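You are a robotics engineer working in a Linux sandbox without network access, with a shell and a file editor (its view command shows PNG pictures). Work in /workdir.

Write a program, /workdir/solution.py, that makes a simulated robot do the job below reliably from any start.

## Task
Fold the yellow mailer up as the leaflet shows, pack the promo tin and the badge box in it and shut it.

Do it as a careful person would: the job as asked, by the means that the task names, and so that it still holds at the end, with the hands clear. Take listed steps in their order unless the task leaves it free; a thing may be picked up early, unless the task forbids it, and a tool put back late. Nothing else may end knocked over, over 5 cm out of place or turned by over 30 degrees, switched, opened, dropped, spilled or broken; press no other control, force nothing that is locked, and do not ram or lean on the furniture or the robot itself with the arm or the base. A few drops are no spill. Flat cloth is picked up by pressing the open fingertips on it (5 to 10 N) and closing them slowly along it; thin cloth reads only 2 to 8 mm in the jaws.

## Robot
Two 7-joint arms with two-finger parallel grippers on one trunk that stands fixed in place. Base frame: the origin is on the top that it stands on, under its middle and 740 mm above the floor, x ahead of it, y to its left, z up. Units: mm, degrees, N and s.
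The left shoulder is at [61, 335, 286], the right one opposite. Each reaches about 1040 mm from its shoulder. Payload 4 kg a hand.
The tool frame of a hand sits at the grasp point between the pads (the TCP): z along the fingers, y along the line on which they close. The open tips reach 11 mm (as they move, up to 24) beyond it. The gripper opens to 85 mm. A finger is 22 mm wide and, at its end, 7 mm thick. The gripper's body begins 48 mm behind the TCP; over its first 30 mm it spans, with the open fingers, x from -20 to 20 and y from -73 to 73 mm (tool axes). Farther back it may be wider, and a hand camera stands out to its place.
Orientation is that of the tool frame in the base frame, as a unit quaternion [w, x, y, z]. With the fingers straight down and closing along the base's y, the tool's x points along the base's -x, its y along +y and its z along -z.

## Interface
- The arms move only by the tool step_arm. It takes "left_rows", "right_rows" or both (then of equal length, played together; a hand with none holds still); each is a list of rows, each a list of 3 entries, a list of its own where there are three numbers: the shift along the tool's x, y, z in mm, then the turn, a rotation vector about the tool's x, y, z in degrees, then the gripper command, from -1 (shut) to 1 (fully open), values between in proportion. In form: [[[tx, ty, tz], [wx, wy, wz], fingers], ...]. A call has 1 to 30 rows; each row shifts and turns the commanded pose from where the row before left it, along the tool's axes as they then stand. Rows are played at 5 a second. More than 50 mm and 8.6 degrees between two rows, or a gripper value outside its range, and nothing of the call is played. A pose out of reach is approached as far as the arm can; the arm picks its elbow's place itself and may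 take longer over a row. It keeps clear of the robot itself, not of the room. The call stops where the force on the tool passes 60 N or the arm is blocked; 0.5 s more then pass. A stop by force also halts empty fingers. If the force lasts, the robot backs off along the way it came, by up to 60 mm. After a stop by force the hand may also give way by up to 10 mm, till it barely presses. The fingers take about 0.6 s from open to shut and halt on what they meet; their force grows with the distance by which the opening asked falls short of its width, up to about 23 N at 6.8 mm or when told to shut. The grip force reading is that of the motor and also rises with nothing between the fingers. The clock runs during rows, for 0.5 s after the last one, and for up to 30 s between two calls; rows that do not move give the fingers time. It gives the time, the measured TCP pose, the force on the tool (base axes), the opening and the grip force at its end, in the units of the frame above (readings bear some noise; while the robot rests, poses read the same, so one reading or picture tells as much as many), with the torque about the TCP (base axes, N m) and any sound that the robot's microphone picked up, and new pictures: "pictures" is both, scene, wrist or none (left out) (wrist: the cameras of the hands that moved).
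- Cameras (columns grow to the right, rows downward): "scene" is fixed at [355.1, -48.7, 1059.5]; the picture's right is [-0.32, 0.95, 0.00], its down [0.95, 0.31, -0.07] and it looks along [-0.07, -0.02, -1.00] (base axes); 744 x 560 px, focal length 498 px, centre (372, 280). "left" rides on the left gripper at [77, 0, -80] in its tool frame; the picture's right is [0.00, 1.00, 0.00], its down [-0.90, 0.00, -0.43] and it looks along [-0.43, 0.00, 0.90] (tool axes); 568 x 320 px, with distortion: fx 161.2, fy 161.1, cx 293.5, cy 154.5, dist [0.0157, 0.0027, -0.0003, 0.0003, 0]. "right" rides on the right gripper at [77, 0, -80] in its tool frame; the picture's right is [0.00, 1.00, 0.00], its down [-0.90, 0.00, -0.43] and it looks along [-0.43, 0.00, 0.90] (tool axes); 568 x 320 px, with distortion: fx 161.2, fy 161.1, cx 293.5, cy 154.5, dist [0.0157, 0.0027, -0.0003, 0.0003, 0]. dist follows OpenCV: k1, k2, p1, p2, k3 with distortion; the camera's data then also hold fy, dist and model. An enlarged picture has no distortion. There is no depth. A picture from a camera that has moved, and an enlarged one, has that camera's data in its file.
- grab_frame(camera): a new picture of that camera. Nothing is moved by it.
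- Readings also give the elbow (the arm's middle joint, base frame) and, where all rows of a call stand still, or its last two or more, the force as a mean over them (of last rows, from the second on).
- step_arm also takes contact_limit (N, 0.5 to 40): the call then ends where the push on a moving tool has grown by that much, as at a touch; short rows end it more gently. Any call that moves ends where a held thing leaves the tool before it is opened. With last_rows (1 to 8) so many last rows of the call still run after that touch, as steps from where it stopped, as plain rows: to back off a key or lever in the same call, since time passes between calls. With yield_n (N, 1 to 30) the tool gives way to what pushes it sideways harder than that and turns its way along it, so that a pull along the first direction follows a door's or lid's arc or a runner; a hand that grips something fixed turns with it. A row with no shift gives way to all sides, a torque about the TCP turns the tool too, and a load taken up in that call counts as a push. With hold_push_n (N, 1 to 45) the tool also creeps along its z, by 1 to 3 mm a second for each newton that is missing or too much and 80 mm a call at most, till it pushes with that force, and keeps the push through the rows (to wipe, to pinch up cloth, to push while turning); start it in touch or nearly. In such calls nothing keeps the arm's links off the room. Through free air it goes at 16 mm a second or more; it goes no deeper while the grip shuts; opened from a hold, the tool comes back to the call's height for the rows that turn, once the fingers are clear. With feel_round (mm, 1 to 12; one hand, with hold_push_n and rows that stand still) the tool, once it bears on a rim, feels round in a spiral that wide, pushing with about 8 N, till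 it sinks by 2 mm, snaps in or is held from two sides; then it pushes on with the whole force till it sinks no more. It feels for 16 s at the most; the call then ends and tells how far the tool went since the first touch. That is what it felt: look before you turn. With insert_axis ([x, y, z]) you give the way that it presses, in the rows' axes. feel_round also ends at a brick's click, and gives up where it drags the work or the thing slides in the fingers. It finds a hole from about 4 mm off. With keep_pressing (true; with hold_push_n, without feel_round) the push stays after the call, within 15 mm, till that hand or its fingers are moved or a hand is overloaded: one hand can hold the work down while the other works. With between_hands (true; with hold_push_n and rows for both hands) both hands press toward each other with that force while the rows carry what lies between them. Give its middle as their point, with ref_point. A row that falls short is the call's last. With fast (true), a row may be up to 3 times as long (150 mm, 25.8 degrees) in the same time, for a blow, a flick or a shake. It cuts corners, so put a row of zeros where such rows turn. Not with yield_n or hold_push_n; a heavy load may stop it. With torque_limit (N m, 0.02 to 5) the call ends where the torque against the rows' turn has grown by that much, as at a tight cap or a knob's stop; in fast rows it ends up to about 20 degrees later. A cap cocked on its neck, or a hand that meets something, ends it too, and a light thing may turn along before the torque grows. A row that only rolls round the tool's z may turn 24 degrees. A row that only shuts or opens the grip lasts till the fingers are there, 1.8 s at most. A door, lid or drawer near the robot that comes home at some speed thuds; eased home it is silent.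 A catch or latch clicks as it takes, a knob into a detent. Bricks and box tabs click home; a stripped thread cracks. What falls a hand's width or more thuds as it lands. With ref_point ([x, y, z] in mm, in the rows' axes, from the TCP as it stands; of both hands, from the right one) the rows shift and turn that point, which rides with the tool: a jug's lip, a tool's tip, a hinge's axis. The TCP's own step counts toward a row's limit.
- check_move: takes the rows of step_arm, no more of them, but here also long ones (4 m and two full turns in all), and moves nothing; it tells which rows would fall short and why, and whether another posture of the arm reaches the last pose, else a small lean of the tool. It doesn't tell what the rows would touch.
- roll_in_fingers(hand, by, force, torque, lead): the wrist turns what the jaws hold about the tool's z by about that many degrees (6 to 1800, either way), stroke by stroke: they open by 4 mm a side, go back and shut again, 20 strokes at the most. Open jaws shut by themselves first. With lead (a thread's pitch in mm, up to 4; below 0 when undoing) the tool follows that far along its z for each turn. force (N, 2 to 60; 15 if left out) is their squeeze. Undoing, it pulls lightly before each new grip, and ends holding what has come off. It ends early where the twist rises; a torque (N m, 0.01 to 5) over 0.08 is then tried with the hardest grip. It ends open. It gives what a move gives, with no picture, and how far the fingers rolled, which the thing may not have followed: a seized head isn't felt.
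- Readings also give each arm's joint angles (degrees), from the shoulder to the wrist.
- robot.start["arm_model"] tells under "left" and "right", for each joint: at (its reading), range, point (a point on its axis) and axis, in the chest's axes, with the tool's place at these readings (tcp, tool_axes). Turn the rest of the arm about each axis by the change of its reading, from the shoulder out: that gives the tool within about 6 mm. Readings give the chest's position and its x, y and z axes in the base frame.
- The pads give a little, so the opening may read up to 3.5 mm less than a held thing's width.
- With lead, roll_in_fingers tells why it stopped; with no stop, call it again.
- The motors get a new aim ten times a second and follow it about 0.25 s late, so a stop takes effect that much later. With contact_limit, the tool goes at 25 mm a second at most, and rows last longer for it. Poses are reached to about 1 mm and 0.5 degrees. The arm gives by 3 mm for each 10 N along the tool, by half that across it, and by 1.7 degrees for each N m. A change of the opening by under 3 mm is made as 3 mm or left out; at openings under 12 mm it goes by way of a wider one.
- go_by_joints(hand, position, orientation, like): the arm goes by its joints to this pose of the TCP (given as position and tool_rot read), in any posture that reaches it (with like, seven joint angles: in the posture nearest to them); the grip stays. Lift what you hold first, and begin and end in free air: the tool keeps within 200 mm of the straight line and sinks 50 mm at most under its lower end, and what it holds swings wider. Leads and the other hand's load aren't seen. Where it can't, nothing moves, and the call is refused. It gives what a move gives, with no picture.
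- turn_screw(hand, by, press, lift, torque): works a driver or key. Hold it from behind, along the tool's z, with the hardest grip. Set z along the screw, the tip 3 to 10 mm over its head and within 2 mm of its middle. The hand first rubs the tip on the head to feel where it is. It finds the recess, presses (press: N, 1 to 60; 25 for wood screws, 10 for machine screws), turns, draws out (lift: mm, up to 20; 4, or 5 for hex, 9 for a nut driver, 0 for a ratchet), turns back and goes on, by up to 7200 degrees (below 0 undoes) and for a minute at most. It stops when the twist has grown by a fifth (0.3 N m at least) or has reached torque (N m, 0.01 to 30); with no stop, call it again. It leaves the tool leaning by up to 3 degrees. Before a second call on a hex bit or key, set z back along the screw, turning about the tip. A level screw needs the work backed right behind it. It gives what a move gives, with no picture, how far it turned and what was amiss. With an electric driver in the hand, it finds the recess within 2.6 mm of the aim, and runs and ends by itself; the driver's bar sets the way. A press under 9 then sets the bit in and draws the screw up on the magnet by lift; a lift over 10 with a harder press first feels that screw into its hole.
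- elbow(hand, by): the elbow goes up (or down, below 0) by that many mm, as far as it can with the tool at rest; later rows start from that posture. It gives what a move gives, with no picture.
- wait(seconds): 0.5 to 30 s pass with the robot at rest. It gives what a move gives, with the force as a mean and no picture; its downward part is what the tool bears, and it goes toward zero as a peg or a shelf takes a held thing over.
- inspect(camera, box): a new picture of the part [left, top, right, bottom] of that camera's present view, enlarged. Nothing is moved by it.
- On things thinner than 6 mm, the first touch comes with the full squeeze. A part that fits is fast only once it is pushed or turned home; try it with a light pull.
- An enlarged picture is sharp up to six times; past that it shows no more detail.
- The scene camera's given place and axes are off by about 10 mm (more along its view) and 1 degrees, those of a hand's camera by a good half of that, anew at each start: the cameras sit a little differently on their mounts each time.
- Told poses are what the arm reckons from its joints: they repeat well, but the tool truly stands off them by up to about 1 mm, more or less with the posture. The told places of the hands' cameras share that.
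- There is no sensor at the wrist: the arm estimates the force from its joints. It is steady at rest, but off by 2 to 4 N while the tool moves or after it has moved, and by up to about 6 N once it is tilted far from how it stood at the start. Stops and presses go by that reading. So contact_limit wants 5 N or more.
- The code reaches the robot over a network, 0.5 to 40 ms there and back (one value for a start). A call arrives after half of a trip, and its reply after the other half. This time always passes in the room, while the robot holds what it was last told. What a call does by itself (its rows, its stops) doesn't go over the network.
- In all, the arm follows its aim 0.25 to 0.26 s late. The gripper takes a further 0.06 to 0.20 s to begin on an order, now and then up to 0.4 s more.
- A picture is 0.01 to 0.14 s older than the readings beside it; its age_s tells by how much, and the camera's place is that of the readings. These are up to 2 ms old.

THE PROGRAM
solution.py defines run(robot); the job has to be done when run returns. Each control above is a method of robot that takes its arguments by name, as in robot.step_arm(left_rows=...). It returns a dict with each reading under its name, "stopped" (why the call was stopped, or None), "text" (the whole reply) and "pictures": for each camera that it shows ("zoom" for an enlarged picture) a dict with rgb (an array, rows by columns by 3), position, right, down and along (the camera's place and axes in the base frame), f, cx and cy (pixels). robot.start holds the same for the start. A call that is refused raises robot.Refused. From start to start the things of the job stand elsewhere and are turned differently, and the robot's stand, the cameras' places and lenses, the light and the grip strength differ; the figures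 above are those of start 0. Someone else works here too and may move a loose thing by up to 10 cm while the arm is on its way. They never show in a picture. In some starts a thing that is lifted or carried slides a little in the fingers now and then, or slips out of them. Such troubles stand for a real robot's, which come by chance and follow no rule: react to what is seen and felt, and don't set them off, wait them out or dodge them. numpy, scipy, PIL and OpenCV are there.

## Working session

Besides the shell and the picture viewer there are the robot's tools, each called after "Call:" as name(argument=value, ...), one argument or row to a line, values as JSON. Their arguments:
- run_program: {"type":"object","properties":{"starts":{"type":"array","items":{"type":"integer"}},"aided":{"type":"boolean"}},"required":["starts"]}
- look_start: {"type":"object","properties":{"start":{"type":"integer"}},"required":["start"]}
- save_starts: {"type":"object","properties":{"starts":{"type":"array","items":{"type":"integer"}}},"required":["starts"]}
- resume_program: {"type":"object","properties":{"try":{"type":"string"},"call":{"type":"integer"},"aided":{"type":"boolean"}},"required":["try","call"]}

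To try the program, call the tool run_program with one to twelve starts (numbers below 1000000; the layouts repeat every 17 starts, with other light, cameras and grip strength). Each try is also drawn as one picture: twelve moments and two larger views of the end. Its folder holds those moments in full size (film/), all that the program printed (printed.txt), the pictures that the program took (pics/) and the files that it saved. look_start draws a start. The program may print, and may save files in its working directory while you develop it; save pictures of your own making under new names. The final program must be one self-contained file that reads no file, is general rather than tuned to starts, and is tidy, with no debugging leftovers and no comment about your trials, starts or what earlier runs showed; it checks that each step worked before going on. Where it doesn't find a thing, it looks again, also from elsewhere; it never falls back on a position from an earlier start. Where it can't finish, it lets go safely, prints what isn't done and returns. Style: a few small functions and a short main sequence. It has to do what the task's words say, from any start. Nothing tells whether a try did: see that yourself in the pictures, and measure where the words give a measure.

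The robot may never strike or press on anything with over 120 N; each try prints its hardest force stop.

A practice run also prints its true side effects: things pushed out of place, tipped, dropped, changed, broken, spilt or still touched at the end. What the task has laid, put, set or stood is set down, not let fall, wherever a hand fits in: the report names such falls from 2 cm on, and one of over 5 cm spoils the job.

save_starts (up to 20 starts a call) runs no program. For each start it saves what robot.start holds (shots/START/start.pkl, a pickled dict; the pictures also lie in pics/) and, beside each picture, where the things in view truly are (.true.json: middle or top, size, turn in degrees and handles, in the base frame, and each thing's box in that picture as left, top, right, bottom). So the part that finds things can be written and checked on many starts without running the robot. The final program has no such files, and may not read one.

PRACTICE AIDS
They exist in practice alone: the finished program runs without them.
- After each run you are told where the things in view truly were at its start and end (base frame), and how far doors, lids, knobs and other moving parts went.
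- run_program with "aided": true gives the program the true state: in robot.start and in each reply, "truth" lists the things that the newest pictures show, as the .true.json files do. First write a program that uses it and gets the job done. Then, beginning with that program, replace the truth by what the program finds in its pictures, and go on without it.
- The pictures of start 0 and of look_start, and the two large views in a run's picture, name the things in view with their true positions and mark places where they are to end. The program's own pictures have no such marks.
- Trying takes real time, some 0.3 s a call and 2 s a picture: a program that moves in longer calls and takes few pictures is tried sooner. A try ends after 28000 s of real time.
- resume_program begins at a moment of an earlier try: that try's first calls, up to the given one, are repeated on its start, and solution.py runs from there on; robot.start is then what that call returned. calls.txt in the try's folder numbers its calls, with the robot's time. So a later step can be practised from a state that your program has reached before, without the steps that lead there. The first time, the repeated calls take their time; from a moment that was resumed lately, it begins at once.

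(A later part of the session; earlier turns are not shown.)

```bash
cd /workdir && for r in 090_start134 091_start138 091_start142 091_start139; do echo $r $(grep grab_frame runs/$r/calls.txt | awk '{printf "%s ",$1}'); done; cat > /tmp/m3.py <<'EOF'
import glob,cv2,numpy as np,os
rows=[]
for run in ('090_start134','091_start138','091_start142'):
    D='/workdir/runs/'+run
    calls=[int(l.split()[0]) for l in open(D+'/calls.txt') if 'grab_frame' in l]
    P=sorted(p for p in glob.glob(D+'/pics/*.png') if not os.path.basename(p).startswith('000'))
    ims=[]
    for c,p in list(zip(calls,P))[25:49]:
        im=cv2.resize(cv2.imread(p),(236,133)); cv2.putText(im,f'{run[-3:]} #{c} {p[-8]}',(2,12),0,.42,(0,255,255),1); ims.append(im)
    rows+=[np.hstack(ims[i:i+8]) for i in (0,8,16)]
cv2.imwrite('/workdir/pics/m3.png',np.vstack(rows))
EOF
python3 /tmp/m3.py
```

```text
090_start134 4 6 8 11 13 15 21 40 44 54 55 56 61 68 73 78 85 90 95 113 120 140 170 199 204 230 232 234 236 243 245 246 248 250 252 256 257 262 264 265 267 270 272 277 278 283 285 286 288 295 302 309 318 325 333 353
091_start138 4 6 8 11 13 15 21 39 44 54 55 56 61 68 73 78 85 90 95 113 120 137 168 201 206 230 233 235 240 241 246 248 249 251 254 256 263 265 266 268 270 272 276 277 282 284 285 287 293 300 307 315 322 333 354
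091_start142 4 6 8 11 13 15 22 41 45 55 56 57 61 68 73 78 85 90 95 110 117 135 162 187 192 217 219 221 228 230 231 233 236 239 241 245 246 251 253 254 256 259 261 266 267 272 274 275 277 283 290 297 306 313 322 342
091_start139 4 6 8 11 13 15 23 43 48 58 59 60 65 72 77 82 89 94 99 115 122 139 170 196 202 225 227 229 234 235 240 242 243 245 247 249 254 255 260 262 263 265 272 279 286 295 302 311 334
```

View /workdir/pics/m3.png

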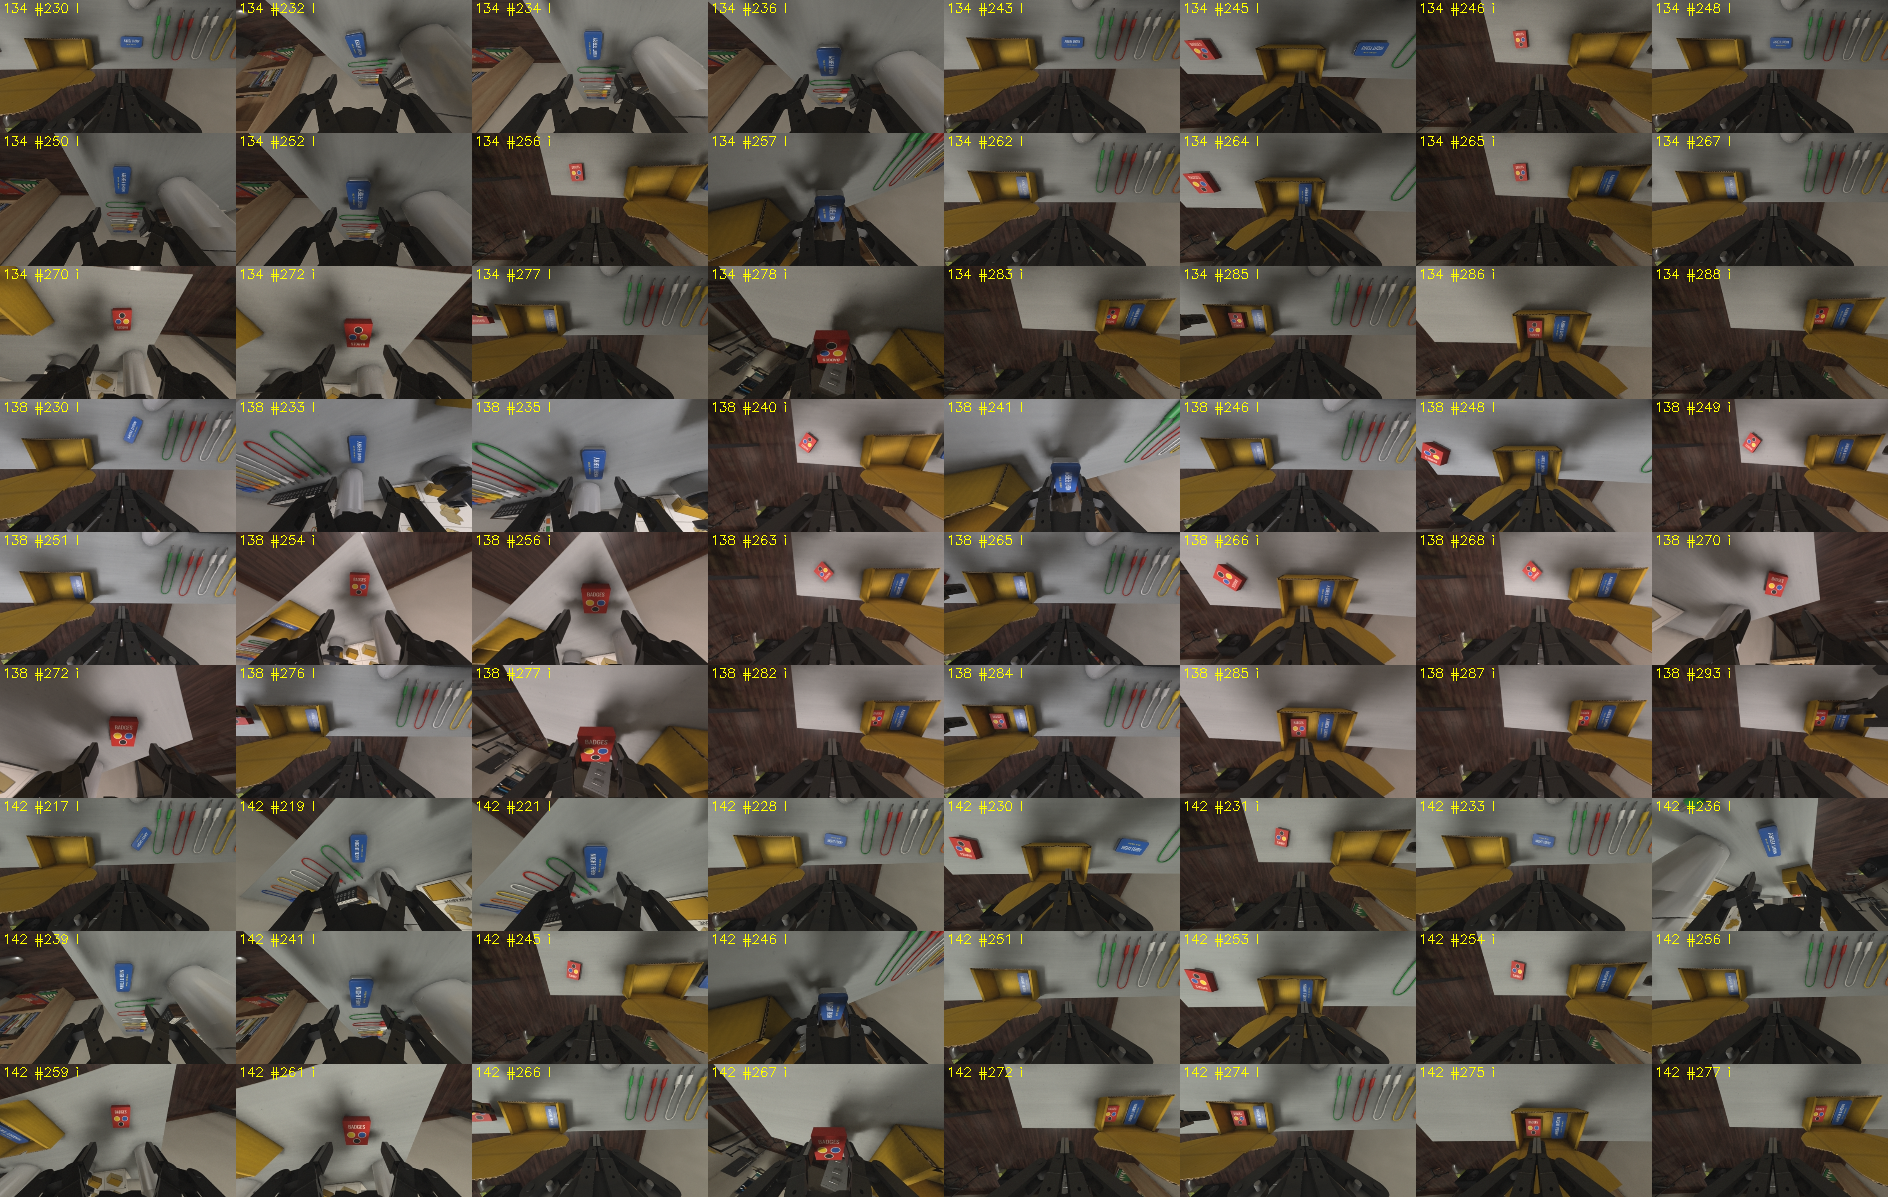

